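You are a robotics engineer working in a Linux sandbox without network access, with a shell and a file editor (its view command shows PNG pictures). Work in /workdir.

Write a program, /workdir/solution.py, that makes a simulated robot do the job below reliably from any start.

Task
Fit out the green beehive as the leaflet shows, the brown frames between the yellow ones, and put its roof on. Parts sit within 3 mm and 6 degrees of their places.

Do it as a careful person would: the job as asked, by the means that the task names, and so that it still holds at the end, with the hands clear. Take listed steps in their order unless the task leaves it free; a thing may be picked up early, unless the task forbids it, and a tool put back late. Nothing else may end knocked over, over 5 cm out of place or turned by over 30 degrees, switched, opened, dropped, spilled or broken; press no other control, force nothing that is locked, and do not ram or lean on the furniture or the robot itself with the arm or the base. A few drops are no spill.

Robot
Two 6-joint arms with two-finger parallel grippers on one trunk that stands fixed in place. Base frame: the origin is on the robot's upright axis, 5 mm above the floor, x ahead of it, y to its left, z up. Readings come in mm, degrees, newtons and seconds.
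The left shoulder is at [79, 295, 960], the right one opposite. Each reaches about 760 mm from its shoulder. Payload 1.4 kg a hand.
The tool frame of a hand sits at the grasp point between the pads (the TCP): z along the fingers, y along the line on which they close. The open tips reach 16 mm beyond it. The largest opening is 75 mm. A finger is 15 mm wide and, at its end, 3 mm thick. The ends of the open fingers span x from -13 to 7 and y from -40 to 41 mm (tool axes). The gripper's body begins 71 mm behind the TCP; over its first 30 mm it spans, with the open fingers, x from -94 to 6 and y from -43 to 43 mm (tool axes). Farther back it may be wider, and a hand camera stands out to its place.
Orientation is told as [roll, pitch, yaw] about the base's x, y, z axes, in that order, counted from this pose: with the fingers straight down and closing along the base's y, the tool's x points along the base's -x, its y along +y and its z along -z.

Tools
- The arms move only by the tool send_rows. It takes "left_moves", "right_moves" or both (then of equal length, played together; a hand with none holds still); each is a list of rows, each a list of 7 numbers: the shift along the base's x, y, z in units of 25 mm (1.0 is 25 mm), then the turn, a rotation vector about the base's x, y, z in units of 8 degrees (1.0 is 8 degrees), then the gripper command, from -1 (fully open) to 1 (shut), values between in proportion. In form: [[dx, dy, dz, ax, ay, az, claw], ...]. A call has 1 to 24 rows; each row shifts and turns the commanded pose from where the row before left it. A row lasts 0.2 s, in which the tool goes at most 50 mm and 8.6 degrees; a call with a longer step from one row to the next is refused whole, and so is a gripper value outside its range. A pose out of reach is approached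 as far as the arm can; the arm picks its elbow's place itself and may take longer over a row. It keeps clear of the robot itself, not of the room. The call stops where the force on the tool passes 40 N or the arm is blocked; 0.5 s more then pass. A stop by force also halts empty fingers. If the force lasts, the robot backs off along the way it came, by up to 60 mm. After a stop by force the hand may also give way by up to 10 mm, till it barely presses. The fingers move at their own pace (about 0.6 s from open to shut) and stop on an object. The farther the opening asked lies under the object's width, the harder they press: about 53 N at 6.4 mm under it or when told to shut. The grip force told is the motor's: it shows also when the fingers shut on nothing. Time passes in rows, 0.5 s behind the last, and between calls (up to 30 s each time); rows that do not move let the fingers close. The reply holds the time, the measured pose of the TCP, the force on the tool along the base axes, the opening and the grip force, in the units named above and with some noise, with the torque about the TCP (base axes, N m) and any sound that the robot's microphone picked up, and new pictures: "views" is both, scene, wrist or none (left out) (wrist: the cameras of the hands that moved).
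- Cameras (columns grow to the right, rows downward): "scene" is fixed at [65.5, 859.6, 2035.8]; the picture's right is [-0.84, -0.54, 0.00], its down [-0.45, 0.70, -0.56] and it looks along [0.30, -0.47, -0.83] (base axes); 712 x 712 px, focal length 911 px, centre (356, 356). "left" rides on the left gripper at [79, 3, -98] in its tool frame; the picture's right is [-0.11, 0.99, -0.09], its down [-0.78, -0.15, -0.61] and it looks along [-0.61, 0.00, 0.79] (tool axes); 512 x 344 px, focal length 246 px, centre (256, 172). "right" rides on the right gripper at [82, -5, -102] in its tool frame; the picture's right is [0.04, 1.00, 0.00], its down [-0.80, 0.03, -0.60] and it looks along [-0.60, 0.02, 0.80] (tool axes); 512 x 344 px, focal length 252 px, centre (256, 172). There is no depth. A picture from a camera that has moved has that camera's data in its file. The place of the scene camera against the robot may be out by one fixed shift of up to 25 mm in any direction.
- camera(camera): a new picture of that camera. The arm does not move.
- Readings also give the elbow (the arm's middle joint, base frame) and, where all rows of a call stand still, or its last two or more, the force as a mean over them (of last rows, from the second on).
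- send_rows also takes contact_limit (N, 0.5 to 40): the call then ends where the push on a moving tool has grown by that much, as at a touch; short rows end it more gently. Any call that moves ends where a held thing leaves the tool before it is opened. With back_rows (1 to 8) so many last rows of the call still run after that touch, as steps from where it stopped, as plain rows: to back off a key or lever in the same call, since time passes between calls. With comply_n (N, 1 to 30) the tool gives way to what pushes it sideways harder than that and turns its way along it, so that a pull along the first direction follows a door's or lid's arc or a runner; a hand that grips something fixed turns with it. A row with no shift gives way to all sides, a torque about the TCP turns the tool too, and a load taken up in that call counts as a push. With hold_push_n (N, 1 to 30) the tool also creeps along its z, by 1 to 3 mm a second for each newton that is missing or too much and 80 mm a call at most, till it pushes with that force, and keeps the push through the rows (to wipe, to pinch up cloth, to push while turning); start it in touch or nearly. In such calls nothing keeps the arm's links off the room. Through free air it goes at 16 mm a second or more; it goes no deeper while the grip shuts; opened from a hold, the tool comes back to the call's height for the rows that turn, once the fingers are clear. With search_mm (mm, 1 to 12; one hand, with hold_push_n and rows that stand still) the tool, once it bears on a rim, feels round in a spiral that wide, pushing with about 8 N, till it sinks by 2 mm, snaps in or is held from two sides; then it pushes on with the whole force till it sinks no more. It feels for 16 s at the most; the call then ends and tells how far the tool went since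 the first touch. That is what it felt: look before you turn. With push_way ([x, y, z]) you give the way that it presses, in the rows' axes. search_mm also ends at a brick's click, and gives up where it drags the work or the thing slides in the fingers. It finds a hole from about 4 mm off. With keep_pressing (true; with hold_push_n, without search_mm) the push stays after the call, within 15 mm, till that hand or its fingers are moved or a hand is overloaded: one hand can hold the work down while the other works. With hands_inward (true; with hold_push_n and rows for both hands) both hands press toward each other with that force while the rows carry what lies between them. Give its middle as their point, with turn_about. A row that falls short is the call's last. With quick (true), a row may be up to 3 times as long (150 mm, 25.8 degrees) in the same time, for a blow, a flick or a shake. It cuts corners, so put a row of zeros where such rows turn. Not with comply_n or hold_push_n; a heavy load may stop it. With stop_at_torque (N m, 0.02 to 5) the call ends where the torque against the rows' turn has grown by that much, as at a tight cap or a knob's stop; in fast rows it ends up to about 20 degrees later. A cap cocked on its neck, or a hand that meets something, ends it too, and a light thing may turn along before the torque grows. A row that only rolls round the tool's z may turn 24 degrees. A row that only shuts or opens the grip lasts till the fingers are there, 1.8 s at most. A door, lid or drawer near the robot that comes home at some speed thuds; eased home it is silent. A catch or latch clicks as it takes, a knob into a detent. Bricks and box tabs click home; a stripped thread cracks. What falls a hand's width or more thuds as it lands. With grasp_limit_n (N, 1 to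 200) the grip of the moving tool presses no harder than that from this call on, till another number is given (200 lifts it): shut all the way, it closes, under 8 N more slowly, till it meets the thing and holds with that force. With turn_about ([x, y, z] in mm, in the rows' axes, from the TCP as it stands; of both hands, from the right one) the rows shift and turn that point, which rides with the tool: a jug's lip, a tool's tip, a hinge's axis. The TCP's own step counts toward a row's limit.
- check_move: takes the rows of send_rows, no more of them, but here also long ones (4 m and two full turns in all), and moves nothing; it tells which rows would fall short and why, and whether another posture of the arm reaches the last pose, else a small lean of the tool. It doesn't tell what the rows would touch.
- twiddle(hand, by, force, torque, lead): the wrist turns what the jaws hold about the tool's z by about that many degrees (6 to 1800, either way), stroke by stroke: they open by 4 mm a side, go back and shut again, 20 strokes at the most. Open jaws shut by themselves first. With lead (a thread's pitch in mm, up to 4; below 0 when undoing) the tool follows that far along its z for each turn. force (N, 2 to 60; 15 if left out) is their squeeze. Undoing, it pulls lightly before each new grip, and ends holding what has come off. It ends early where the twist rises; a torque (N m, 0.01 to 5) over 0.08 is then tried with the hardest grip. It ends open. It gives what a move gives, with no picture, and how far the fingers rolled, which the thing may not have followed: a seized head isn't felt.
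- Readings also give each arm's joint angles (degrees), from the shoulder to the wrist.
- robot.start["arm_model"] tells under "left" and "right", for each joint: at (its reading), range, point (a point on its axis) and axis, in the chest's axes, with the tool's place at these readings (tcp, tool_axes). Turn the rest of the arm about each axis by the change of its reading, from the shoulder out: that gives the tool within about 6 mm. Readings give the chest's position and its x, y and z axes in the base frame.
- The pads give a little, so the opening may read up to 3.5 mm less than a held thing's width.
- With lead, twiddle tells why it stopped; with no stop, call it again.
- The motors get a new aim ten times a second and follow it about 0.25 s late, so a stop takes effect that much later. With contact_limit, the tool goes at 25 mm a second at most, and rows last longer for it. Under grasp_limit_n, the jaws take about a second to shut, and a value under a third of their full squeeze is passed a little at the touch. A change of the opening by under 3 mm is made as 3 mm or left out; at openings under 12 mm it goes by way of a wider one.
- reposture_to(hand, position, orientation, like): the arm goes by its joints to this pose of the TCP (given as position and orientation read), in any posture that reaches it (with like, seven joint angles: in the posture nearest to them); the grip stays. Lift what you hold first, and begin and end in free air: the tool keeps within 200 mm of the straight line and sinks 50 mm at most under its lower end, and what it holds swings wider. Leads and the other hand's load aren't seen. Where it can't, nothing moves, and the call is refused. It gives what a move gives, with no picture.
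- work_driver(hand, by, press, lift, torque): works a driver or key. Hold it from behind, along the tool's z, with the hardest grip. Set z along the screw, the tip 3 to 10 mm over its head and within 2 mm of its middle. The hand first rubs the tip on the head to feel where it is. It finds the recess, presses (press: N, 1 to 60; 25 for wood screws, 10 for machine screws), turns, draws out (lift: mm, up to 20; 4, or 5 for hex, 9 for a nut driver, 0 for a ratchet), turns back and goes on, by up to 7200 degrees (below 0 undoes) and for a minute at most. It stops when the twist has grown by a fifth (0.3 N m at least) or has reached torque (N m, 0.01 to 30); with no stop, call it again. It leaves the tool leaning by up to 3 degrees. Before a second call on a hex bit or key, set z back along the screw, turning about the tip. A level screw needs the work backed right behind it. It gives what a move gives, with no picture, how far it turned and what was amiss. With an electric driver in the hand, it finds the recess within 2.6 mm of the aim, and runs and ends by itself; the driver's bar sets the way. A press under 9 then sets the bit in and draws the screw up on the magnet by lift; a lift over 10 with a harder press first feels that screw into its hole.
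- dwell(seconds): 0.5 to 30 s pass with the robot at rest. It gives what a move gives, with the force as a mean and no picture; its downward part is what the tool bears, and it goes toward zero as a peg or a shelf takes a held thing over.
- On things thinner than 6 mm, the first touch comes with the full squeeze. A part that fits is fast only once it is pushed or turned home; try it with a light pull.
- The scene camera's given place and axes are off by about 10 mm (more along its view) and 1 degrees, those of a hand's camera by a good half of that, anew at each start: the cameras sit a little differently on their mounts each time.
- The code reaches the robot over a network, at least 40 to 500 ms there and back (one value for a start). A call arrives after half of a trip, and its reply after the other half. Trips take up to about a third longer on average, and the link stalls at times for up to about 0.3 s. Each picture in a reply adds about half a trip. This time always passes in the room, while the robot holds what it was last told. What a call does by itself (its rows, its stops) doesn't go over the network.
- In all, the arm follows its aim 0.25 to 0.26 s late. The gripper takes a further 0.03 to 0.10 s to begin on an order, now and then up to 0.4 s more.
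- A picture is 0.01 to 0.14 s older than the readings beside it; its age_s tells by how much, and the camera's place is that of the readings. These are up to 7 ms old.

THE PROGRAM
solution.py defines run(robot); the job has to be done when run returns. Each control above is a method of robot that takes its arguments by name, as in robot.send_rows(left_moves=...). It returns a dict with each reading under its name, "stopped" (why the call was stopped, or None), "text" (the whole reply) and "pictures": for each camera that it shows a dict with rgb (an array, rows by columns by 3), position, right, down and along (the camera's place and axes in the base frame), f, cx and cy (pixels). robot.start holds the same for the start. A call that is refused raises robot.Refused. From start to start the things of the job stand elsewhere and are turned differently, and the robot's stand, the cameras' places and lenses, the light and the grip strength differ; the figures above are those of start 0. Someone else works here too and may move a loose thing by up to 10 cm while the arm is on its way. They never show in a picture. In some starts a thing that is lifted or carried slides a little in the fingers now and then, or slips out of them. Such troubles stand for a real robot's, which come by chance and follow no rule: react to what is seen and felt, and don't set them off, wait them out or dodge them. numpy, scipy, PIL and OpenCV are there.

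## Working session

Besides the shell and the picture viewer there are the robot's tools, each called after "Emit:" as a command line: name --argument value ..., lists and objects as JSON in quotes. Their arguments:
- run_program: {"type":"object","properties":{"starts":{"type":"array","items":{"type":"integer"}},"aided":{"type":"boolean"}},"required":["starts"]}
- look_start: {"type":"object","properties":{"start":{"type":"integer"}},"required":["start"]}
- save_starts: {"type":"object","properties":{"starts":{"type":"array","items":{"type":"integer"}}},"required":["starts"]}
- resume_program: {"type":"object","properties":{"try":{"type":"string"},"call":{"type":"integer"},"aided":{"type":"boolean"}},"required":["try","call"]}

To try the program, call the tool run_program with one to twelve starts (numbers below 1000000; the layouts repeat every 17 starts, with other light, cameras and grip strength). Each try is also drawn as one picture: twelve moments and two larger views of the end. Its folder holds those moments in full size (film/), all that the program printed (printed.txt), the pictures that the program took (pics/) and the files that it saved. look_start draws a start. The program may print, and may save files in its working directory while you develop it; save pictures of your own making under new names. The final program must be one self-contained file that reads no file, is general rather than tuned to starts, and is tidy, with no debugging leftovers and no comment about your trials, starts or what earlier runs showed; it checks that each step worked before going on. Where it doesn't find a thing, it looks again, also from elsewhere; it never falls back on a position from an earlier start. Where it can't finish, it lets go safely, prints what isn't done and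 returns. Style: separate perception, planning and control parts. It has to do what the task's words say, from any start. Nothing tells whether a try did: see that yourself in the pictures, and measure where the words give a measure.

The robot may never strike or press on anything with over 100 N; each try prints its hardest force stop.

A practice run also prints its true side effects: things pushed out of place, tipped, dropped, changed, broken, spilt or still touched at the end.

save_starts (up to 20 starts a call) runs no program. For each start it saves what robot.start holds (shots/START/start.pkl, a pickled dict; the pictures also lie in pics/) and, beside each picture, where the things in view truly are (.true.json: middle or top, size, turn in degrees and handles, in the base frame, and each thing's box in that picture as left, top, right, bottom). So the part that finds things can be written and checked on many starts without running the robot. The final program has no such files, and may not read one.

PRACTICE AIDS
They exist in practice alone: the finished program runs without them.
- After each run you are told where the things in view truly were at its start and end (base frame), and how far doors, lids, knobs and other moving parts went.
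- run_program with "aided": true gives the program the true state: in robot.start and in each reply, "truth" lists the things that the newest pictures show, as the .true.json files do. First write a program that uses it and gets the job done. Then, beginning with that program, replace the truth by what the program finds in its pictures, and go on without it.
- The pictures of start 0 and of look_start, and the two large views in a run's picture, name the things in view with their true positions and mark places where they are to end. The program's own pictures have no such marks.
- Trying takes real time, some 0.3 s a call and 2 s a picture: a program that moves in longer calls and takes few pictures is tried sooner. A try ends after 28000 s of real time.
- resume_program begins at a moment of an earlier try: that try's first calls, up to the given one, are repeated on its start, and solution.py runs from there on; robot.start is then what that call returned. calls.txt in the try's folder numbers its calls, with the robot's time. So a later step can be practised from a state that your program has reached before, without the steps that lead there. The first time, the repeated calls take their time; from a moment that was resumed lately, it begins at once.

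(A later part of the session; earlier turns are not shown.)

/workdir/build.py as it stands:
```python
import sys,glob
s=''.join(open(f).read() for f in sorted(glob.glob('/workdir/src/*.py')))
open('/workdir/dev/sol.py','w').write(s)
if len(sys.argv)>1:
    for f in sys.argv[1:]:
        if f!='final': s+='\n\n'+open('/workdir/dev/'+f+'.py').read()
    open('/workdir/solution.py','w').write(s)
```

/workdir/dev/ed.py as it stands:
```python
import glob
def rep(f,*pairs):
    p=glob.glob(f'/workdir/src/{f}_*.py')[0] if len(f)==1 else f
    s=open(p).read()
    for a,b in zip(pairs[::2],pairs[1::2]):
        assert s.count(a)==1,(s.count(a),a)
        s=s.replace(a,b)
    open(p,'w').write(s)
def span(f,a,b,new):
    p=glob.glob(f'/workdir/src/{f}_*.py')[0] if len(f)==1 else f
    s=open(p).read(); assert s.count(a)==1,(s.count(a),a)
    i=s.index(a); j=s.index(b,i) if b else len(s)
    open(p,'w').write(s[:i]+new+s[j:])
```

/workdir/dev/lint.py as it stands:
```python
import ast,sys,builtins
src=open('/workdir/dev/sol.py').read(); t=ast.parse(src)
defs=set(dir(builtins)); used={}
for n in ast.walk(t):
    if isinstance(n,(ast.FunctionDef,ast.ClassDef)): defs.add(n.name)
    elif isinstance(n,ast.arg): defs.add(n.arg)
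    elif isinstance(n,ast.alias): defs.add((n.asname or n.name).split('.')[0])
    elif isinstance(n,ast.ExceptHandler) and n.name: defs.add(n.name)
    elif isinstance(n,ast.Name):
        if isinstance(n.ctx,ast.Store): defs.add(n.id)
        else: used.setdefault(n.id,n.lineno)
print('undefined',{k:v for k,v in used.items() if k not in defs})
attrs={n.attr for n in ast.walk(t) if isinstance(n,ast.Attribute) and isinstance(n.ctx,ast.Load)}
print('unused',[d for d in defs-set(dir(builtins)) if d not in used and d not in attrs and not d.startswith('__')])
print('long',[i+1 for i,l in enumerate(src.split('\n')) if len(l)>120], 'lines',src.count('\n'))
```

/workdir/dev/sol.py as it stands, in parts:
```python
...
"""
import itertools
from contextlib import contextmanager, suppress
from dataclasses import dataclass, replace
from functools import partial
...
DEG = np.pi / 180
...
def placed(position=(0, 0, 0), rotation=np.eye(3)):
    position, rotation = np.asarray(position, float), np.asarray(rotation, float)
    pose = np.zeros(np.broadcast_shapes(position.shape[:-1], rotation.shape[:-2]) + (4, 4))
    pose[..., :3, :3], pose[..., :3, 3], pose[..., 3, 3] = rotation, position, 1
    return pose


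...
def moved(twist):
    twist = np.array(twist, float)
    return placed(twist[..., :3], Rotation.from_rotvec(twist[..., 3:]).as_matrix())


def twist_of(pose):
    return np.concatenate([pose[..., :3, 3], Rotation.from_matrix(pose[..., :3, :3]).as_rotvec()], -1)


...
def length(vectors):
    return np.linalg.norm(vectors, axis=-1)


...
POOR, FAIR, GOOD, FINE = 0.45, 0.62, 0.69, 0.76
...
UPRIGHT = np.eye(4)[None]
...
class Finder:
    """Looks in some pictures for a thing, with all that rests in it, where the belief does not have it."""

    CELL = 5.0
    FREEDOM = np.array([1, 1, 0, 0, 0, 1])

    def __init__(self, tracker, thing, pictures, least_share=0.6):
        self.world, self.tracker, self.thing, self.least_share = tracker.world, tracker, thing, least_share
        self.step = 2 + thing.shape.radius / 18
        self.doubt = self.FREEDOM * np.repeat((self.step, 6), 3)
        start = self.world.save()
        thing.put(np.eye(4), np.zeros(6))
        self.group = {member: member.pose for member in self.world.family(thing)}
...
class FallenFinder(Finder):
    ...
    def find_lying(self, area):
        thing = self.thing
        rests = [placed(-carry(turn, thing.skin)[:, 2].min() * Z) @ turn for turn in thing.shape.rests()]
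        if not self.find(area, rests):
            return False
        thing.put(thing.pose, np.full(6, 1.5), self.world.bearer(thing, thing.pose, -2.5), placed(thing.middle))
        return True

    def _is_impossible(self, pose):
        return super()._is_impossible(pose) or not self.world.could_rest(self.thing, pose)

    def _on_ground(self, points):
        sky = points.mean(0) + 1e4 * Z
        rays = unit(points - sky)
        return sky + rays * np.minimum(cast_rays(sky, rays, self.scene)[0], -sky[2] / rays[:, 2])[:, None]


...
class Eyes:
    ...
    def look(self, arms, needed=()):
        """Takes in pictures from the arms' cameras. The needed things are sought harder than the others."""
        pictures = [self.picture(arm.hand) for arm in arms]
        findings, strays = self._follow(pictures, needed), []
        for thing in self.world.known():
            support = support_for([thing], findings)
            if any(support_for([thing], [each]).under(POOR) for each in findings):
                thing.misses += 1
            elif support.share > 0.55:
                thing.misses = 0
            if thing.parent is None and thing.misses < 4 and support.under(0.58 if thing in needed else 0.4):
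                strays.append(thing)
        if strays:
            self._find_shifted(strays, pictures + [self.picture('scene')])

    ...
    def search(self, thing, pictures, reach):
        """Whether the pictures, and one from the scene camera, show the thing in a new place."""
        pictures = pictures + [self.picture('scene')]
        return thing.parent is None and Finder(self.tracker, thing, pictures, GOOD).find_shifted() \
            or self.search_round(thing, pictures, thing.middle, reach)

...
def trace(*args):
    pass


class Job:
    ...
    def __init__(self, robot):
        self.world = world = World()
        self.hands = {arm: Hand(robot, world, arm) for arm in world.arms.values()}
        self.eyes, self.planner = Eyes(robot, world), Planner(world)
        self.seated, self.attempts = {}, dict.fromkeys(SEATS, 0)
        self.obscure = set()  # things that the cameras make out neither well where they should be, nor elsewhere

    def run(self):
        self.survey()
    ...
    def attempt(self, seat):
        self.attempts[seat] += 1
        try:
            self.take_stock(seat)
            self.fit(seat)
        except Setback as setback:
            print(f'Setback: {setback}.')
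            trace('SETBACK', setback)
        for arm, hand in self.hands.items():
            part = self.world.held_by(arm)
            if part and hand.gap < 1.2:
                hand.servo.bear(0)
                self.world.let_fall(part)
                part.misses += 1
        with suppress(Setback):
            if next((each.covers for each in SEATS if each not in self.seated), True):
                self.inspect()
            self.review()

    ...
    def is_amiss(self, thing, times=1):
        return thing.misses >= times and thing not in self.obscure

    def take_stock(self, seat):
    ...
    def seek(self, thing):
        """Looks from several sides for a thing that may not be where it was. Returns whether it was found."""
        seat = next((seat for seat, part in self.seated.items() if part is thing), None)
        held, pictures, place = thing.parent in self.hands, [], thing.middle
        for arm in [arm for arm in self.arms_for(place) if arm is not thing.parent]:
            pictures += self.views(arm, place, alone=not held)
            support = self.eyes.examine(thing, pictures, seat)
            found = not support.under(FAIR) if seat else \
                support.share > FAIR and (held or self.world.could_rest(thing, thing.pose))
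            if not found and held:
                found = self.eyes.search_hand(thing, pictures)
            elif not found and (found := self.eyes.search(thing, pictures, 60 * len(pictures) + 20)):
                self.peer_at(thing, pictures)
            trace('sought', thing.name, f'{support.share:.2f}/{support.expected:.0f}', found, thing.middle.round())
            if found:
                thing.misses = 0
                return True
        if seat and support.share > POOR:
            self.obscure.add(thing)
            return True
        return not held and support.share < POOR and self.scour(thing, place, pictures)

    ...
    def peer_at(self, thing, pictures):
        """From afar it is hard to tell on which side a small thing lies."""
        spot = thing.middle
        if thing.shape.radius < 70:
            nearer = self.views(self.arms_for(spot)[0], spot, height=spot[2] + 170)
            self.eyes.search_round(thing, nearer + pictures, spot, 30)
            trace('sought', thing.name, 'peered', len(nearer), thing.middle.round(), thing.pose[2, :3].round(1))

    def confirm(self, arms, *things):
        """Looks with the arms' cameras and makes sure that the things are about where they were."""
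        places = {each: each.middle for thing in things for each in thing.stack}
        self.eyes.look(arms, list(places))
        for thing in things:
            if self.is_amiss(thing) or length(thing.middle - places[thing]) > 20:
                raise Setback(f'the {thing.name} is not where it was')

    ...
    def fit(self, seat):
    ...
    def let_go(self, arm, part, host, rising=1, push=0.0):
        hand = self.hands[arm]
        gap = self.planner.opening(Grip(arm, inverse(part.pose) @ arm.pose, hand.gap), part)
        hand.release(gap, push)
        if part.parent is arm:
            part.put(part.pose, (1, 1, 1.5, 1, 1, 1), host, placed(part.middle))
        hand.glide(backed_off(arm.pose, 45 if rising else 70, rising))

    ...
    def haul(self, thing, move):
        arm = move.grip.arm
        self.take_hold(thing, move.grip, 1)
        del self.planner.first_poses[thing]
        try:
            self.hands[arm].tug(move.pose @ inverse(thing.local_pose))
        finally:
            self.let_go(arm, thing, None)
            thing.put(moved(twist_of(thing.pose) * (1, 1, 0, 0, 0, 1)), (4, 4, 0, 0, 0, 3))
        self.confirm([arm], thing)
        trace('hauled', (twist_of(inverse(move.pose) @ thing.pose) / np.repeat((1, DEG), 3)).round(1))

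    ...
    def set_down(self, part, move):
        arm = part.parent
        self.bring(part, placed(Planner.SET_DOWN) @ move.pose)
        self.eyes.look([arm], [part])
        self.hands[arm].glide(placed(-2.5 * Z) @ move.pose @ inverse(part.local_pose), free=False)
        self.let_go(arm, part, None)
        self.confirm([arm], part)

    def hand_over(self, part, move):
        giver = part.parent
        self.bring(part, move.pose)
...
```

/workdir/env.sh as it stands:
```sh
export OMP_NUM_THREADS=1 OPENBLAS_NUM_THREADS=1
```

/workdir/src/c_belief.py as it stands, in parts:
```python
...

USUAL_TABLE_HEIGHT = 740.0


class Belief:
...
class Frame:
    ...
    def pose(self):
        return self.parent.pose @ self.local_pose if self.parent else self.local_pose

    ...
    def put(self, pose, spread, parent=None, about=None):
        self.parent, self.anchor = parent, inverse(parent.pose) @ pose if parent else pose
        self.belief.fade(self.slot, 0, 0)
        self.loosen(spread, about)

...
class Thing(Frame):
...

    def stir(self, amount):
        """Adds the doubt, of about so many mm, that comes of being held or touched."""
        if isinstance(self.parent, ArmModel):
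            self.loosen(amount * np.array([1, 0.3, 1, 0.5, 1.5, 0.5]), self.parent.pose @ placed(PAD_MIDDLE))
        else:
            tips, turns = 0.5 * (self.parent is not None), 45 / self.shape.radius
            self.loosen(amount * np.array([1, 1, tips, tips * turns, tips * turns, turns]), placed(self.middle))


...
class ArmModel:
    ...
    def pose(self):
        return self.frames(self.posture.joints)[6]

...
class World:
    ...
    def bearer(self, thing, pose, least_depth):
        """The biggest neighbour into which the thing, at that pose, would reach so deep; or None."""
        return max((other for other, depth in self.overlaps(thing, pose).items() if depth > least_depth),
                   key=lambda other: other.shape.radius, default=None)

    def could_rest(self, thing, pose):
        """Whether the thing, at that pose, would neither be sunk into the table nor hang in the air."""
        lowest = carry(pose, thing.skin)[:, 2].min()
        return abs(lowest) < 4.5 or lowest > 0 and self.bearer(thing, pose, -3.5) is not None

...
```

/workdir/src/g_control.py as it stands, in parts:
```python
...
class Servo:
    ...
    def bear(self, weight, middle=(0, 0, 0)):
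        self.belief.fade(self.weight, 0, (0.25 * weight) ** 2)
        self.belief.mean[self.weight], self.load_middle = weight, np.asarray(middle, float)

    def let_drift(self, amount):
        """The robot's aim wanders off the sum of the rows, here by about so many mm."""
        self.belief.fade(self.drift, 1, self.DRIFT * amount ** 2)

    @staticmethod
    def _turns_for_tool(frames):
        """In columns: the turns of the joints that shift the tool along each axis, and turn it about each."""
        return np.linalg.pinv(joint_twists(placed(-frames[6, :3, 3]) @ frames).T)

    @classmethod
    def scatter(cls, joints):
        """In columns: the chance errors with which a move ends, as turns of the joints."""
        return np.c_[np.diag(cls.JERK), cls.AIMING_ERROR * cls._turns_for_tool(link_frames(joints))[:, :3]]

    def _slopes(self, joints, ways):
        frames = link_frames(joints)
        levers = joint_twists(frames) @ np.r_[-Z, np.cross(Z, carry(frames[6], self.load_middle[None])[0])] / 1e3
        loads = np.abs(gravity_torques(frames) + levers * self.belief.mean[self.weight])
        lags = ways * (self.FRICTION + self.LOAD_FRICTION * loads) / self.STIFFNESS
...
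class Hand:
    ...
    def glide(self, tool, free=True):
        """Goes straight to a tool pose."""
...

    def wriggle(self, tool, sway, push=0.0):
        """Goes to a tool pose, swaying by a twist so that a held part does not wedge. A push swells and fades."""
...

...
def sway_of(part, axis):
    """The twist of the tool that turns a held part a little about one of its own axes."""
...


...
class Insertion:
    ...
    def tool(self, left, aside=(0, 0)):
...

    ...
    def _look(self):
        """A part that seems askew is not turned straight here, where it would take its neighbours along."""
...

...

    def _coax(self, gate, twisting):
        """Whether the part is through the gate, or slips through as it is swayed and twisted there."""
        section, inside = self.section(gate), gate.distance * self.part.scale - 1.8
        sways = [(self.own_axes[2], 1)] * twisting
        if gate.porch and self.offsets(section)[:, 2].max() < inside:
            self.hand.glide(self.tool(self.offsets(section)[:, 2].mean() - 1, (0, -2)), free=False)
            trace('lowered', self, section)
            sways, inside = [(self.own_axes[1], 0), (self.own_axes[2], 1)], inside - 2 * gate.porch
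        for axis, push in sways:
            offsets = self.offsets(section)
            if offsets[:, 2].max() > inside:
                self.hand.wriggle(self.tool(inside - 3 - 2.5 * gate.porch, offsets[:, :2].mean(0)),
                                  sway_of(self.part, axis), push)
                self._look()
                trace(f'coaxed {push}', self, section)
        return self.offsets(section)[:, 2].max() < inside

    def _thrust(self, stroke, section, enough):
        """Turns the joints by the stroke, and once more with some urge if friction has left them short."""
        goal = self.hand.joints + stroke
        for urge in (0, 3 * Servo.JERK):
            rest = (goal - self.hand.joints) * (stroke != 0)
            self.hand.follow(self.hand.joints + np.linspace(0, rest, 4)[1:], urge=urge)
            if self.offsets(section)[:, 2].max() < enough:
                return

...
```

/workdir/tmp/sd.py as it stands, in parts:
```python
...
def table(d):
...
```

```bash
cd /workdir; . ./env.sh; cd dev; python - <<'E'
from ed import rep, span
span('g','    def _coax(self, gate, twisting):','    def _thrust(self, stroke, section, enough):','''    def _coax(self, gate, twisting):
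        """Whether the part is through the gate, or slips through as it is swayed and twisted there."""
        section, inside = self.section(gate), gate.distance * self.part.scale - 1.8
        sway, twist = (self.own_axes[1], 0), (self.own_axes[2], 1)
        means = [twist] * (twisting and not gate.porch)
        if gate.porch and self.offsets(section)[:, 2].max() < inside:
            self.hand.glide(self.tool(self.offsets(section)[:, 2].mean() - 1, (0, -2)), free=False)
            trace('lowered', self, section)
            means, inside = [sway, twist], inside - 2 * gate.porch
        for axis, push in means:
            offsets = self.offsets(section)
            if offsets[:, 2].max() > inside:
                self.hand.wriggle(self.tool(inside - 3 - 2.5 * gate.porch, offsets[:, :2].mean(0)),
                                  sway_of(self.part, axis), push)
                self._look()
                trace(f'coaxed {push}', self, section)
        return self.offsets(section)[:, 2].max() < inside

''')
rep('c','''    @staticmethod
    def level(thing, spread):
        """Puts a thing upright on the table."""
        flat = np.array([1, 1, 0, 0, 0, 1])
        thing.put(moved(twist_of(thing.pose) * flat), spread * flat)

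''','',
'''    def stir(self, amount):''','''    def level(self, spread):
        """Puts the thing upright on the table."""
        self.put(moved(twist_of(self.pose) * ALONG_TABLE), spread * ALONG_TABLE)

    def stir(self, amount):''',
'''USUAL_TABLE_HEIGHT = 740.0
''','''USUAL_TABLE_HEIGHT = 740.0
ALONG_TABLE = np.array([1, 1, 0, 0, 0, 1])
''')
rep('d','''    FREEDOM = np.array([1, 1, 0, 0, 0, 1])''','''    FREEDOM = ALONG_TABLE''',
'''        thing.put(thing.pose, np.full(6, 1.5), self.world.bearer(thing, thing.pose, -2.5), placed(thing.middle))
        return True

    def _is_impossible(self, pose):
        return super()._is_impossible(pose) or not self.world.could_rest(self.thing, pose)
''','''        thing.put(thing.pose, np.full(6, 1.5), self.world.bearer(thing, thing.pose, -2.5), placed(thing.middle))
        if thing.parent is None and thing.pose[2, 2] > np.cos(4 * DEG):
            thing.level(1.5)
        return True

    def _is_impossible(self, pose):
        """No pose reaches deep into a thin wall, so it also counts whether a small shift would free the thing."""
        nudged = placed(3 * np.r_[np.zeros((1, 3)), np.eye(3), -np.eye(3)[:2]]) @ pose
        return super()._is_impossible(pose) or not self.world.could_rest(self.thing, pose) \\
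            or all(self.world.bearer(self.thing, each, 1.2) for each in nudged)
''')
rep('h','''            thing.put(moved(twist_of(thing.pose) * (1, 1, 0, 0, 0, 1)), (4, 4, 0, 0, 0, 3))
''','''            thing.level(3.5)
''','''        self.let_go(arm, part, None)
        self.confirm([arm], part)
''','''        self.let_go(arm, part, None)
        if np.allclose(move.pose[2], UPRIGHT[0, 2]):
            part.level(1.5)
        self.confirm([arm], part)
''','''        self.obscure = set()  # things that the cameras make out neither well where they should be, nor elsewhere
''','''        self.obscure = set()  # things that the cameras make out neither well where they should be, nor elsewhere
        self.false_alarms = Counter()  # how often in this step a thing was missed, and then found where it had been
''','''            self.fit(seat)
        except Setback as setback:''','''            self.fit(seat)
            self.false_alarms.clear()
        except Setback as setback:''',
'''        return thing.misses >= times and thing not in self.obscure
''','''        return thing.misses >= times and thing not in self.obscure and self.false_alarms[thing] < 3
''','''            elif not found and (found := self.eyes.search(thing, pictures, 60 * len(pictures) + 20)):
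                self.peer_at(thing, pictures)
''','''            elif not found and (found := self.eyes.search(thing, pictures, reach)):
                self.peer_at(thing, pictures)
''','''            if not found and held:
''','''            reach = 60 * len(pictures) + 20 if support.share < POOR + 0.05 else 40
            if not found and held:
''','''                thing.misses = 0
                return True
        if seat and support.share > POOR:''','''                thing.misses = 0
                self.false_alarms[thing] += length(thing.middle - place) < 10
                return True
        if seat and support.share > POOR:''')
rep('a','''import itertools
''','''import itertools
from collections import Counter
''')
E
cd ..; python build.py && python dev/lint.py; cat tmp/fs.py; sed -n '/def _coax/,/def _line_up/p' src/g_control.py
```

```text
undefined {}
unused ['_', 'args']
long [] lines 3102
import sys; sys.path.insert(0,'/workdir/dev')
from st import *
run,i,a,b=sys.argv[1].split(':'); run=run.replace('_','_start'); W,_,_=state(run,int(i)); pics=pictures_of(W,run,range(int(a),int(b)+1)); print([(p.call,getattr(p.carrier,'hand','s')[0]) for p in pics])
T=Tracker(W)
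for p in pics: T.absorb(p)
t=W[sys.argv[2]]; t0=time.time(); ok=FallenFinder(T,t,pics).find_lying(around(t.middle,200)); print(ok,round(time.time()-t0),carry(inverse(W.base.pose),t.middle[None]).round(),t.pose[2,:3].round(2),t.parent and t.parent.name,[(x['centre'],x['tilt']) for x in load_run(run)[1][pics[-1].call][2]['truth'] if sys.argv[2] in x['name']])
ims=[]
for pic in pics:
    with W.at(pic.postures): s=carry(inverse(pic.pose),t.middle[None])
    if pic.size[0]!=512: continue
    p=pic.pixels(s)[0]; sc=3; im=cv2.copyMakeBorder(overlay(W,pic,sc,mask=False),400,400,400,400,0); c=np.clip(pic.size*sc-(p+.5)*sc,-200,pic.size*sc+200).astype(int)+400; ims.append(im[c[1]-130:c[1]+130,c[0]-130:c[0]+130].copy())
tile(ims[:6],min(6,len(ims)))
print({n:len(s.rests()) for n,s in SHAPES.items() if n in HANDLING})
    def _coax(self, gate, twisting):
        """Whether the part is through the gate, or slips through as it is swayed and twisted there."""
        section, inside = self.section(gate), gate.distance * self.part.scale - 1.8
        sway, twist = (self.own_axes[1], 0), (self.own_axes[2], 1)
        means = [twist] * (twisting and not gate.porch)
        if gate.porch and self.offsets(section)[:, 2].max() < inside:
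            self.hand.glide(self.tool(self.offsets(section)[:, 2].mean() - 1, (0, -2)), free=False)
            trace('lowered', self, section)
            means, inside = [sway, twist], inside - 2 * gate.porch
        for axis, push in means:
            offsets = self.offsets(section)
            if offsets[:, 2].max() > inside:
                self.hand.wriggle(self.tool(inside - 3 - 2.5 * gate.porch, offsets[:, :2].mean(0)),
                                  sway_of(self.part, axis), push)
                self._look()
                trace(f'coaxed {push}', self, section)
        return self.offsets(section)[:, 2].max() < inside

    def _thrust(self, stroke, section, enough):
        """Turns the joints by the stroke, and once more with some urge if friction has left them short."""
        goal = self.hand.joints + stroke
        for urge in (0, 3 * Servo.JERK):
            rest = (goal - self.hand.joints) * (stroke != 0)
            self.hand.follow(self.hand.joints + np.linspace(0, rest, 4)[1:], urge=urge)
            if self.offsets(section)[:, 2].max() < enough:
                return

    def _line_up(self, section, entry, hover, play):
```

```bash
cd /workdir; . ./env.sh; tmp/t 023_109 60 108 170 | grep -v nudge | tail -12; tmp/ev 023_109 | grep -E "landing|SETBACK|shifted"; tmp/ev 023_108 | grep -B3 -A3 SETBACK; tmp/ev 023_104 | grep -B2 -A3 SETBACK; python dev/mock.py 3 | tail -3
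```

```text
63 lookout [-1. 29. 75. 79. 39. 86.]
71 hover 33.7 aim [0. 2.4] [-1.2 2.2 39.5] [0.1 0.3 0.0] max 39.6 hive:76/477,86/380 landi:81/97,79/28
74 lined [0.4 2.7] [-0.1 1.9 37.3] [0.6 0.2 0.1] max 37.4 
78 stroke [0.2 3.6 30.1] [2.6 0.3 0.2] max 30.7 hive:73/457,86/371 landi:81/95,79/26
79 lowered [-0.3 0.5 28.0] [0.3 0.1 0.1] max 28.1 hive:73/457,86/371 landi:81/95,79/26
82 home 0 [-0.3 0.1 1.5] [-1.0 -0.1 -0.3] max 1.8 hive:71/296,86/314 landi:76/44,73/10
87 examine 0.83/64 0.82/64
87 SEATED landing board [-0.0 -0.9 0.1 -0.6 -0.2 -0.0] hive:72/307,86/349
87 MOVE ('hive', 'r32 w17 [-5.2 -64.7 127.4]', 1.2, 'haul')
100 before grasp [0.5 -0.1 0.9 -0.3 -0.1 -0.1] gap 38.6 hive:83/294
107 hauled [-7.8 -0. -0. -0. -0. 1.6]
107 MOVE ('entrance slide', 'r40 w42 [0.0 0.0 53.3]', 17.2, 'l-88 w4 [0.0 0.0 9.4]')
45 MOVE ('landing board', 'l-0 w10 [0.0 -22.1 16.7]', 0.3, 'seat')
87 SEATED landing board [-0.0 -0.9 0.1 -0.6 -0.2 -0.0]
115 shifted? holder 2 True [ 0. -0. 0.]
313 sought landing board 0.82/52 True [449. 33. 19.]
313 SEATED landing board [-0.5 -2.5 0.1 -0.0 0.0 -0.9]
313 SETBACK the landing board does not sit right
313 MOVE ('landing board', 'r40 w10 [0.0 -22.2 16.7]', 7.9, 'seat')
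342 SEATED landing board [-0.0 -0.5 0.3 -0.3 -0.0 -0.2]
352 shifted? holder 2 True [ 4. -4. 0.]
491 shifted? holder 3 True [-2. 5. 0.]
854 SETBACK the crown board is not where it was
1161 sought landing board 0.82/67 True [451. 34. 19.]
1161 SEATED landing board [-0.3 -1.0 0.1 -0.2 0.0 -0.2]
680 MOVE ('honey frame', 'l80 w17 [0.0 -32.1 98.3]', 27.6, 'r-64 w17 [-0.0 -40.8 58.3]')
692 shifted? rack 2 False [0. 0. 0.]
695 shifted? rack 2 False [0. 0. 0.]
695 SETBACK the honey frame is not where it was
705 sought rack 0.82/635 True [644. -98. 57.]
714 sought honey frame 0.80/326 True [680. -34. 71.]
714 MOVE ('honey frame', 'l80 w17 [-0.0 -32.1 98.3]', 22.8, 'r-64 w17 [0.0 -40.8 58.3]')
727 shifted? rack 2 False [0. 0. 0.]
730 shifted? rack 2 False [0. 0. 0.]
730 SETBACK the honey frame is not where it was
741 sought rack 0.84/729 True [645. -99. 57.]
749 sought honey frame 0.78/327 True [680. -34. 71.]
749 MOVE ('rack', 'r36 w8 [0.0 58.0 103.0]', 1.1, 'haul')
349 MOVE ('float', 'r44 w13 [0.0 0.0 72.1]', 2.3, 'seat')
359 shifted? float 2 False [0. 0. 0.]
359 SETBACK the float is not where it was
378 sought float peered 3 [419. 99. 40.] [ 0. -0. 1.]
378 sought float 0.08/182 True [419. 99. 40.]
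378 MOVE ('float', 'r24 w13 [0.0 0.0 72.1]', 0.6, 'seat')
393 HEARD/STOPPED None stopped in row 7 (right hand): the held thing left the tool
394 SETBACK the right arm was stopped: stopped in row 7 (right hand): the held thing left the tool
405 sought float 0.83/168 True [417. 97. 41.]
405 MOVE ('float', 'r24 w13 [0.0 0.0 72.1]', 0.6, 'seat')
450 SEATED float [0.8 0.0 -0.1 -0.1 0.2 0.0]
    vent slide hand 6.5
    honey frame hand 12.5
3 calls 414 pics 323 open 0 85
```

```bash
cd /workdir; . ./env.sh; cp -r src bak/src_v11; python build.py log tr; df -h /workdir | tail -1; du -sh runs
```

```text
/dev/vda        252G   22G   60G  27% /
20G	runs
```

Emit:
run_program --starts '[113,103,105,102,112,111,114,115,116,117,118,119]' --aided true

```text
start 113: the program ran to its end; ended at 2081 s after 1205 calls; force stops 0; side effects: none; picture: runs/024_start113/film.png
truly, at the start (base frame, mm): hive box middle [570.0, -90.0, 816.0], turned -94.0 degrees; honey frame middle [530.0, -384.0, 818.0], turned -123.0 degrees; brood frame middle [552.0, -350.0, 818.0], turned 57.0 degrees; brood frame middle [486.0, -451.0, 818.0], turned 57.0 degrees; honey frame middle [464.0, -485.0, 818.0], turned 57.0 degrees; queen excluder middle [508.0, -418.0, 812.0], turned 57.0 degrees; syrup feeder middle [689.0, 107.0, 785.0], turned -111.0 degrees; cork float middle [367.0, 93.0, 781.0], turned -21.0 degrees; crown board middle [305.0, -343.0, 755.0], turned -106.0 degrees; cell plug middle [356.0, -154.0, 754.0], turned -99.0 degrees; feed bung middle [336.0, -74.0, 754.0], turned -97.0 degrees; hive roof middle [623.0, 298.0, 774.0], turned -27.0 degrees; entrance slide middle [452.0, 174.0, 778.0], turned 146.0 degrees; vent slide middle [500.0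, 142.0, 778.0], turned 146.0 degrees; landing board middle [415.0, -5.0, 752.0], turned -98.0 degrees; frame rest middle [508.0, -418.0, 803.0], turned -123.0 degrees
truly, at the end (base frame, mm): hive box middle [532.0, -101.0, 816.0], turned -92.0 degrees; hive roof middle [549.0, -102.0, 912.0], turned -92.0 degrees; entrance slide middle [464.0, -45.0, 796.0], turned -92.0 degrees; vent slide middle [459.0, -155.0, 796.0], turned -92.0 degrees; landing board middle [449.0, -44.0, 761.0], turned -93.0 degrees; frame rest middle [508.0, -418.0, 803.0], turned -123.0 degrees
Setback: the landing board does not go home.
Setback: the landing board does not go home.
calls 1206 cpu 344 rss 554

start 103: the program ran to its end; ended at 1824 s after 1040 calls; force stops 0; side effects: none; picture: runs/024_start103/film.png
truly, at the start (base frame, mm): hive box middle [589.0, -38.0, 813.0], turned -102.0 degrees; honey frame middle [535.0, -336.0, 814.0], turned 108.0 degrees; brood frame middle [499.0, -223.0, 814.0], turned -73.0 degrees; brood frame middle [511.0, -261.0, 814.0], turned 108.0 degrees; honey frame middle [547.0, -373.0, 814.0], turned 108.0 degrees; queen excluder middle [523.0, -298.0, 808.0], turned 108.0 degrees; syrup feeder middle [612.0, 168.0, 782.0], turned -88.0 degrees; cork float middle [459.0, 168.0, 778.0], turned -104.0 degrees; crown board middle [325.0, -347.0, 752.0], turned -107.0 degrees; cell plug middle [418.0, -129.0, 752.0], turned -93.0 degrees; feed bung middle [351.0, -11.0, 752.0], turned -99.0 degrees; hive roof middle [575.0, 321.0, 771.0], turned -5.0 degrees; entrance slide middle [344.0, 95.0, 775.0], turned -99.0 degrees; vent slide middle [353.0, 157.0, 775.0], turned -99.0 degrees; landing board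 middle [419.0, 33.0, 750.0], turned -128.0 degrees; slide holder middle [354.0, 125.0, 752.0], turned -99.0 degrees
truly, at the end (base frame, mm): hive box middle [559.0, -27.0, 813.0], turned -116.0 degrees; hive roof middle [573.0, -35.0, 906.0], turned -117.0 degrees; entrance slide middle [519.0, 51.0, 792.0], turned -116.0 degrees; vent slide middle [471.0, -47.0, 792.0], turned -116.0 degrees; landing board middle [507.0, 57.0, 758.0], turned -116.0 degrees; frame rest middle [523.0, -298.0, 799.0], turned -72.0 degrees; slide holder middle [351.0, 128.0, 752.0], turned -96.0 degrees
calls 1041 cpu 274 rss 1799

start 105: the program ran to its end; ended at 2089 s after 1073 calls; force stops 0; side effects: none; picture: runs/024_start105/film.png
truly, at the start (base frame, mm): hive box middle [561.0, 63.0, 802.0], turned -89.0 degrees; honey frame middle [558.0, -194.0, 803.0], turned 81.0 degrees; brood frame middle [552.0, -232.0, 803.0], turned 81.0 degrees; brood frame middle [534.0, -344.0, 803.0], turned -99.0 degrees; honey frame middle [540.0, -307.0, 803.0], turned -99.0 degrees; queen excluder middle [546.0, -269.0, 798.0], turned 81.0 degrees; syrup feeder middle [436.0, 241.0, 772.0], turned 128.0 degrees; cork float middle [326.0, 192.0, 768.0], turned 180.0 degrees; crown board middle [383.0, -252.0, 743.0], turned -87.0 degrees; cell plug middle [386.0, 77.0, 743.0], turned -72.0 degrees; feed bung middle [323.0, -89.0, 743.0], turned -85.0 degrees; hive roof middle [421.0, 398.0, 761.0], turned 3.0 degrees; entrance slide middle [534.0, 248.0, 766.0], turned -26.0 degrees; vent slide middle [596.0, 245.0, 766.0], turned 174.0 degrees; landing board middle [327.0, 82.0, 741.0], turned -83.0 degrees; slide holder middle [566.0, 242.0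, 744.0], turned 174.0 degrees
truly, at the end (base frame, mm): hive box middle [529.0, 66.0, 802.0], turned -75.0 degrees; hive roof middle [544.0, 71.0, 892.0], turned -75.0 degrees; entrance slide middle [451.0, 97.0, 782.0], turned -75.0 degrees; vent slide middle [479.0, -5.0, 782.0], turned -75.0 degrees; landing board middle [439.0, 93.0, 749.0], turned -75.0 degrees; frame rest middle [546.0, -269.0, 789.0], turned -99.0 degrees
Setback: the landing board catches on something.
Setback: the landing board catches on something.
calls 1074 cpu 316 rss 2679

start 102: the program ran to its end; ended at 2104 s after 1094 calls; force stops 0; side effects: none; picture: runs/024_start102/film.png
truly, at the start (base frame, mm): hive box middle [517.0, 131.0, 809.0], turned -81.0 degrees; honey frame middle [744.0, -174.0, 810.0], turned -49.0 degrees; brood frame middle [667.0, -84.0, 810.0], turned 131.0 degrees; brood frame middle [693.0, -114.0, 810.0], turned -49.0 degrees; honey frame middle [770.0, -204.0, 810.0], turned -49.0 degrees; queen excluder middle [719.0, -144.0, 805.0], turned 131.0 degrees; syrup feeder middle [315.0, 261.0, 778.0], turned -166.0 degrees; cork float middle [387.0, 362.0, 774.0], turned -70.0 degrees; crown board middle [502.0, -210.0, 748.0], turned -85.0 degrees; cell plug middle [358.0, 66.0, 748.0], turned -65.0 degrees; feed bung middle [371.0, 12.0, 748.0], turned -106.0 degrees; hive roof middle [384.0, 508.0, 767.0], turned 0.0 degrees; entrance slide middle [567.0, 350.0, 772.0], turned -8.0 degrees; vent slide middle [511.0, 360.0, 772.0], turned 152.0 degrees; landing board middle [340.0, 141.0, 746.0], turned -91.0 degrees; slide holder middle [538.0, 360.0, 750.0], turned -8.0 degrees
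truly, at the end (base frame, mm): hive box middle [516.0, 131.0, 809.0], turned -81.0 degrees; hive roof middle [532.0, 134.0, 903.0], turned -81.0 degrees; entrance slide middle [439.0, 172.0, 788.0], turned -81.0 degrees; vent slide middle [456.0, 64.0, 788.0], turned -81.0 degrees; landing board middle [425.0, 170.0, 755.0], turned -81.0 degrees; slide holder middle [538.0, 362.0, 750.0], turned -9.0 degrees
Setback: the cell plug is not where it was.
Setback: the cell plug is not where it was.
calls 1095 cpu 344 rss 669

start 112: the program ran to its end; ended at 1834 s after 1045 calls; force stops 0; side effects: none; picture: runs/024_start112/film.png
truly, at the start (base frame, mm): hive box middle [526.0, -90.0, 810.0], turned -105.0 degrees; honey frame middle [502.0, -384.0, 811.0], turned 109.0 degrees; brood frame middle [541.0, -493.0, 811.0], turned 109.0 degrees; brood frame middle [528.0, -457.0, 811.0], turned 109.0 degrees; honey frame middle [489.0, -348.0, 811.0], turned 109.0 degrees; queen excluder middle [515.0, -420.0, 806.0], turned 109.0 degrees; syrup feeder middle [605.0, 106.0, 780.0], turned -98.0 degrees; cork float middle [451.0, 123.0, 776.0], turned -97.0 degrees; crown board middle [315.0, -383.0, 750.0], turned -91.0 degrees; cell plug middle [370.0, -234.0, 750.0], turned -63.0 degrees; feed bung middle [309.0, -139.0, 750.0], turned -92.0 degrees; hive roof middle [521.0, 297.0, 769.0], turned -30.0 degrees; entrance slide middle [348.0, 94.0, 773.0], turned -102.0 degrees; vent slide middle [360.0, 150.0, 773.0], turned -102.0 degrees; landing board middle [317.0, -2.0, 748.0], turned -106.0 degrees; frame rest middle [515.0, -420.0, 796.0], turned -71.0 degrees
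truly, at the end (base frame, mm): hive box middle [526.0, -91.0, 810.0], turned -105.0 degrees; hive roof middle [541.0, -95.0, 902.0], turned 75.0 degrees; entrance slide middle [473.0, -23.0, 790.0], turned -105.0 degrees; vent slide middle [445.0, -126.0, 790.0], turned -105.0 degrees; landing board middle [460.0, -20.0, 756.0], turned -105.0 degrees; frame rest middle [515.0, -420.0, 796.0], turned -71.0 degrees; slide holder middle [358.0, 120.0, 751.0], turned -102.0 degrees
Setback: the left arm was stopped: stopped in row 7 (left hand): the held thing left the tool; the commanded pose is now the measured one.
Setback: the left arm was stopped: stopped in row 8 (left hand): the held thing left the tool; the commanded pose is now the measured one.
Setback: the feeder does not go home.
Setback: the right arm was stopped: stopped in row 11 (right hand): the held thing left the tool; the commanded pose is now the measured one.
calls 1046 cpu 279 rss 998

start 111: the program ran to its end; ended at 1515 s after 915 calls; force stops 0; side effects: none; picture: runs/024_start111/film.png
truly, at the start (base frame, mm): hive box middle [550.0, -103.0, 824.0], turned -98.0 degrees; honey frame middle [498.0, -335.0, 826.0], turned 76.0 degrees; brood frame middle [508.0, -296.0, 826.0], turned 76.0 degrees; brood frame middle [469.0, -452.0, 826.0], turned 76.0 degrees; honey frame middle [479.0, -413.0, 826.0], turned 76.0 degrees; queen excluder middle [488.0, -374.0, 820.0], turned -105.0 degrees; syrup feeder middle [609.0, 170.0, 793.0], turned -102.0 degrees; cork float middle [329.0, 158.0, 789.0], turned 171.0 degrees; crown board middle [293.0, -385.0, 763.0], turned -101.0 degrees; cell plug middle [271.0, -201.0, 762.0], turned -110.0 degrees;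 feed bung middle [337.0, -74.0, 762.0], turned -128.0 degrees; hive roof middle [500.0, 346.0, 782.0], turned -22.0 degrees; entrance slide middle [470.0, 178.0, 787.0], turned -1.0 degrees; vent slide middle [414.0, 179.0, 787.0], turned -1.0 degrees; landing board middle [317.0, 31.0, 761.0], turned -136.0 degrees; frame rest middle [488.0, -374.0, 811.0], turned -104.0 degrees
truly, at the end (base frame, mm): hive box middle [549.0, -103.0, 824.0], turned -98.0 degrees; hive roof middle [566.0, -104.0, 920.0], turned -97.0 degrees; entrance slide middle [486.0, -42.0, 804.0], turned -98.0 degrees; vent slide middle [472.0, -152.0, 804.0], turned -98.0 degrees; landing board middle [472.0, -40.0, 769.0], turned -98.0 degrees; frame rest middle [488.0, -374.0, 811.0], turned -104.0 degrees; slide holder middle [439.0, 188.0, 763.0], turned 2.0 degrees
calls 916 cpu 248 rss 392

start 114: the program ran to its end; ended at 1966 s after 1016 calls; force stops 0; side effects: none; picture: runs/024_start114/film.png
truly, at the start (base frame, mm): hive box middle [522.0, 79.0, 816.0], turned -73.0 degrees; honey frame middle [593.0, -148.0, 817.0], turned 111.0 degrees; brood frame middle [607.0, -185.0, 817.0], turned 111.0 degrees; brood frame middle [650.0, -296.0, 817.0], turned -69.0 degrees; honey frame middle [635.0, -259.0, 817.0], turned -69.0 degrees; queen excluder middle [621.0, -222.0, 811.0], turned 111.0 degrees; syrup feeder middle [384.0, 273.0, 785.0], turned 72.0 degrees; cork float middle [535.0, 312.0, 781.0], turned 81.0 degrees; crown board middle [412.0, -230.0, 754.0], turned -77.0 degrees; cell plug middle [306.0, 15.0, 754.0], turned -87.0 degrees; feed bung middle [312.0, -90.0, 754.0], turned -116.0 degrees; hive roof middle [432.0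, 514.0, 773.0], turned 17.0 degrees; entrance slide middle [284.0, 216.0, 778.0], turned -79.0 degrees; vent slide middle [273.0, 278.0, 778.0], turned -79.0 degrees; landing board middle [329.0, 104.0, 752.0], turned -85.0 degrees; slide holder middle [284.0, 248.0, 755.0], turned -79.0 degrees
truly, at the end (base frame, mm): hive box middle [522.0, 79.0, 816.0], turned -73.0 degrees; hive roof middle [537.0, 85.0, 910.0], turned -73.0 degrees; entrance slide middle [440.0, 109.0, 795.0], turned -73.0 degrees; vent slide middle [471.0, 4.0, 795.0], turned -73.0 degrees; landing board middle [426.0, 105.0, 761.0], turned -74.0 degrees; slide holder middle [284.0, 249.0, 755.0], turned -77.0 degrees
Setback: the left arm was stopped: stopped in row 8 (left hand): the held thing left the tool; the commanded pose is now the measured one.
Setback: the left arm was stopped: stopped in row 8 (left hand): the held thing left the tool; the commanded pose is now the measured one.
calls 1017 cpu 247 rss 352

start 115: the program ran to its end; ended at 1811 s after 949 calls; force stops 0; side effects: none; picture: runs/024_start115/film.png
truly, at the start (base frame, mm): hive box middle [470.0, 195.0, 805.0], turned -70.0 degrees; honey frame middle [601.0, -32.0, 807.0], turned 134.0 degrees; brood frame middle [575.0, -6.0, 807.0], turned 134.0 degrees; brood frame middle [652.0, -86.0, 807.0], turned 134.0 degrees; honey frame middle [677.0, -113.0, 807.0], turned 134.0 degrees; queen excluder middle [626.0, -59.0, 801.0], turned 134.0 degrees; syrup feeder middle [247.0, 282.0, 776.0], turned 15.0 degrees; cork float middle [350.0, 340.0, 773.0], turned -80.0 degrees; crown board middle [436.0, -172.0, 748.0], turned -65.0 degrees; cell plug middle [294.0,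 18.0, 748.0], turned -68.0 degrees; feed bung middle [407.0, -17.0, 748.0], turned -95.0 degrees; hive roof middle [318.0, 467.0, 766.0], turned 15.0 degrees; entrance slide middle [448.0, 374.0, 771.0], turned -166.0 degrees; vent slide middle [506.0, 388.0, 771.0], turned -166.0 degrees; landing board middle [324.0, 97.0, 746.0], turned -91.0 degrees; slide holder middle [478.0, 376.0, 750.0], turned -166.0 degrees
truly, at the end (base frame, mm): hive box middle [471.0, 195.0, 805.0], turned -69.0 degrees; hive roof middle [485.0, 201.0, 893.0], turned 111.0 degrees; entrance slide middle [392.0, 218.0, 786.0], turned -69.0 degrees; vent slide middle [428.0, 122.0, 786.0], turned -69.0 degrees; landing board middle [380.0, 212.0, 754.0], turned -70.0 degrees; slide holder middle [479.0, 380.0, 750.0], turned -170.0 degrees
Setback: the excluder is not where it was.
calls 950 cpu 293 rss 667

start 116: the program ran to its end; ended at 1677 s after 885 calls; force stops 0; side effects: none; picture: runs/024_start116/film.png
truly, at the start (base frame, mm): hive box middle [539.0, -72.0, 812.0], turned -85.0 degrees; honey frame middle [499.0, -342.0, 814.0], turned 79.0 degrees; brood frame middle [492.0, -379.0, 814.0], turned 79.0 degrees; brood frame middle [471.0, -489.0, 814.0], turned -101.0 degrees; honey frame middle [478.0, -452.0, 814.0], turned -101.0 degrees; queen excluder middle [485.0, -415.0, 808.0], turned 79.0 degrees; syrup feeder middle [617.0, 106.0, 783.0], turned -87.0 degrees; cork float middle [501.0, 201.0, 779.0], turned -122.0 degrees; crown board middle [294.0, -402.0, 755.0], turned -100.0 degrees; cell plug middle [280.0, -176.0, 754.0], turned -85.0 degrees; feed bung middle [327.0, -124.0, 754.0], turned -118.0 degrees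; hive roof middle [634.0, 286.0, 772.0], turned -28.0 degrees; entrance slide middle [368.0, 93.0, 777.0], turned -102.0 degrees; vent slide middle [381.0, 154.0, 777.0], turned -102.0 degrees; landing board middle [337.0, -37.0, 753.0], turned -100.0 degrees; frame rest middle [485.0, -415.0, 799.0], turned -101.0 degrees
truly, at the end (base frame, mm): hive box middle [507.0, -76.0, 812.0], turned -86.0 degrees; hive roof middle [523.0, -74.0, 901.0], turned -86.0 degrees; vent slide middle [445.0, -134.0, 793.0], turned -86.0 degrees; landing board middle [425.0, -32.0, 761.0], turned -87.0 degrees; frame rest middle [485.0, -415.0, 799.0], turned -101.0 degrees
calls 886 cpu 257 rss 1062

start 117: the program ran to its end; ended at 1162 s after 348 calls; force stops 0; side effects: hive feeder is still touched; picture: runs/024_start117/film.png
truly, at the start (base frame, mm): hive box middle [521.0, -52.0, 797.0], turned -143.0 degrees; honey frame middle [472.0, -329.0, 798.0], turned 80.0 degrees; brood frame middle [454.0, -434.0, 798.0], turned 80.0 degrees; brood frame middle [478.0, -294.0, 798.0], turned 80.0 degrees; honey frame middle [460.0, -399.0, 798.0], turned 80.0 degrees; queen excluder middle [466.0, -364.0, 793.0], turned 80.0 degrees; syrup feeder middle [694.0, 21.0, 769.0], turned -141.0 degrees; cork float middle [593.0, 129.0, 766.0], turned -105.0 degrees; crown board middle [269.0, -345.0, 742.0], turned -152.0 degrees; cell plug middle [304.0, -177.0, 742.0], turned -106.0 degrees; feed bung middle [335.0, -70.0, 742.0], turned -133.0 degrees; hive roof middle [719.0, 221.0, 759.0], turned -34.0 degrees; entrance slide middle [477.0, 186.0, 764.0], turned -125.0 degrees; vent slide middle [442.0, 135.0, 764.0], turned -125.0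 degrees; landing board middle [378.0, 20.0, 741.0], turned -124.0 degrees; slide holder middle [464.0, 158.0, 745.0], turned -125.0 degrees
truly, at the end (base frame, mm): hive box middle [522.0, -50.0, 797.0], turned -142.0 degrees; honey frame middle [472.0, -329.0, 798.0], turned 80.0 degrees; brood frame middle [454.0, -434.0, 798.0], turned 80.0 degrees; brood frame middle [478.0, -294.0, 798.0], turned 80.0 degrees; honey frame middle [460.0, -399.0, 798.0], turned 80.0 degrees; queen excluder middle [466.0, -364.0, 793.0], turned 80.0 degrees; syrup feeder middle [232.0, 475.0, 931.0], turned -48.0 degrees; cork float middle [593.0, 129.0, 766.0], turned -105.0 degrees; crown board middle [269.0, -345.0, 742.0], turned -152.0 degrees; cell plug middle [304.0, -177.0, 742.0], turned -106.0 degrees; feed bung middle [335.0, -70.0, 742.0], turned -133.0 degrees; hive roof middle [719.0, 221.0, 759.0], turned -34.0 degrees; entrance slide middle [521.0, 28.0, 778.0], turned -142.0 degrees; vent slide middle [443.0, -32.0, 778.0], turned -142.0 degrees; landing board middle [514.0, 38.0, 748.0], turned -144.0 degrees; frame rest middle [466.0, -364.0, 785.0], turned -100.0 degrees
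Setback: the feeder is not where it was.
Setback: the feeder is lost.
Setback: no way to bring the feeder to its place.
Setback: no way to bring the feeder to its place.
Setback: no way to bring the feeder to its place.
Setback: no way to bring the feeder to its place.
Setback: no way to bring the feeder to its place.
Setback: no way to bring the feeder to its place.
Not done: feeder, float, excluder, brood frame, brood frame, honey frame, honey frame, crown board, feed bung, cell plug, roof
calls 349 cpu 673 rss 361

start 118: the program ran to its end; ended at 1935 s after 1001 calls; force stops 0; side effects: none; picture: runs/024_start118/film.png
truly, at the start (base frame, mm): hive box middle [523.0, 147.0, 817.0], turned -63.0 degrees; honey frame middle [696.0, -106.0, 818.0], turned 83.0 degrees; brood frame middle [708.0, 0.0, 818.0], turned 83.0 degrees; brood frame middle [704.0, -35.0, 818.0], turned 83.0 degrees; honey frame middle [692.0, -141.0, 818.0], turned 83.0 degrees; queen excluder middle [700.0, -70.0, 813.0], turned 83.0 degrees; syrup feeder middle [529.0, 362.0, 789.0], turned -87.0 degrees; cork float middle [370.0, 393.0, 785.0], turned -89.0 degrees; crown board middle [488.0, -131.0, 762.0], turned -65.0 degrees; cell plug middle [369.0, 50.0, 762.0], turned -85.0 degrees; feed bung middle [389.0, -2.0, 762.0], turned -32.0 degrees; hive roof middle [413.0, 567.0, 779.0], turned 18.0 degrees; entrance slide middle [318.0, 237.0, 784.0], turned -84.0 degrees; vent slide middle [312.0, 295.0, 784.0], turned -84.0 degrees; landing board middle [365.0, 127.0, 760.0], turned -64.0 degrees; slide holder middle [320.0, 266.0, 763.0], turned -84.0 degrees
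truly, at the end (base frame, mm): hive box middle [523.0, 147.0, 817.0], turned -63.0 degrees; hive roof middle [535.0, 155.0, 902.0], turned -63.0 degrees; entrance slide middle [446.0, 161.0, 798.0], turned -63.0 degrees; vent slide middle [490.0, 73.0, 798.0], turned -63.0 degrees; landing board middle [434.0, 156.0, 768.0], turned -63.0 degrees; slide holder middle [318.0, 267.0, 763.0], turned -85.0 degrees
calls 1002 cpu 288 rss 418

start 119: the program ran to its end; ended at 1699 s after 1035 calls; force stops 0; side effects: none; picture: runs/024_start119/film.png
truly, at the start (base frame, mm): hive box middle [517.0, 131.0, 809.0], turned -81.0 degrees; honey frame middle [744.0, -174.0, 810.0], turned -49.0 degrees; brood frame middle [667.0, -84.0, 810.0], turned 131.0 degrees; brood frame middle [693.0, -114.0, 810.0], turned -49.0 degrees; honey frame middle [770.0, -204.0, 810.0], turned -49.0 degrees; queen excluder middle [719.0, -144.0, 805.0], turned 131.0 degrees; syrup feeder middle [315.0, 261.0, 778.0], turned -166.0 degrees; cork float middle [387.0, 362.0, 774.0], turned -70.0 degrees; crown board middle [502.0, -210.0, 748.0], turned -85.0 degrees; cell plug middle [358.0, 66.0, 748.0], turned -65.0 degrees; feed bung middle [371.0, 12.0, 748.0], turned -106.0 degrees; hive roof middle [384.0, 508.0, 767.0], turned 0.0 degrees; entrance slide middle [567.0, 350.0, 772.0], turned -8.0 degrees; vent slide middle [511.0, 360.0, 772.0], turned 152.0 degrees; landing board middle [340.0, 141.0, 746.0], turned -91.0 degrees; slide holder middle [538.0, 360.0, 750.0], turned -8.0 degrees
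truly, at the end (base frame, mm): hive box middle [516.0, 132.0, 809.0], turned -82.0 degrees; hive roof middle [533.0, 134.0, 903.0], turned -82.0 degrees; entrance slide middle [440.0, 173.0, 788.0], turned -82.0 degrees; vent slide middle [456.0, 66.0, 788.0], turned -82.0 degrees; landing board middle [426.0, 171.0, 755.0], turned -81.0 degrees; slide holder middle [539.0, 361.0, 750.0], turned -10.0 degrees
Setback: the float is not where it was.
Setback: the float is not where it was.
calls 1036 cpu 302 rss 1007
```

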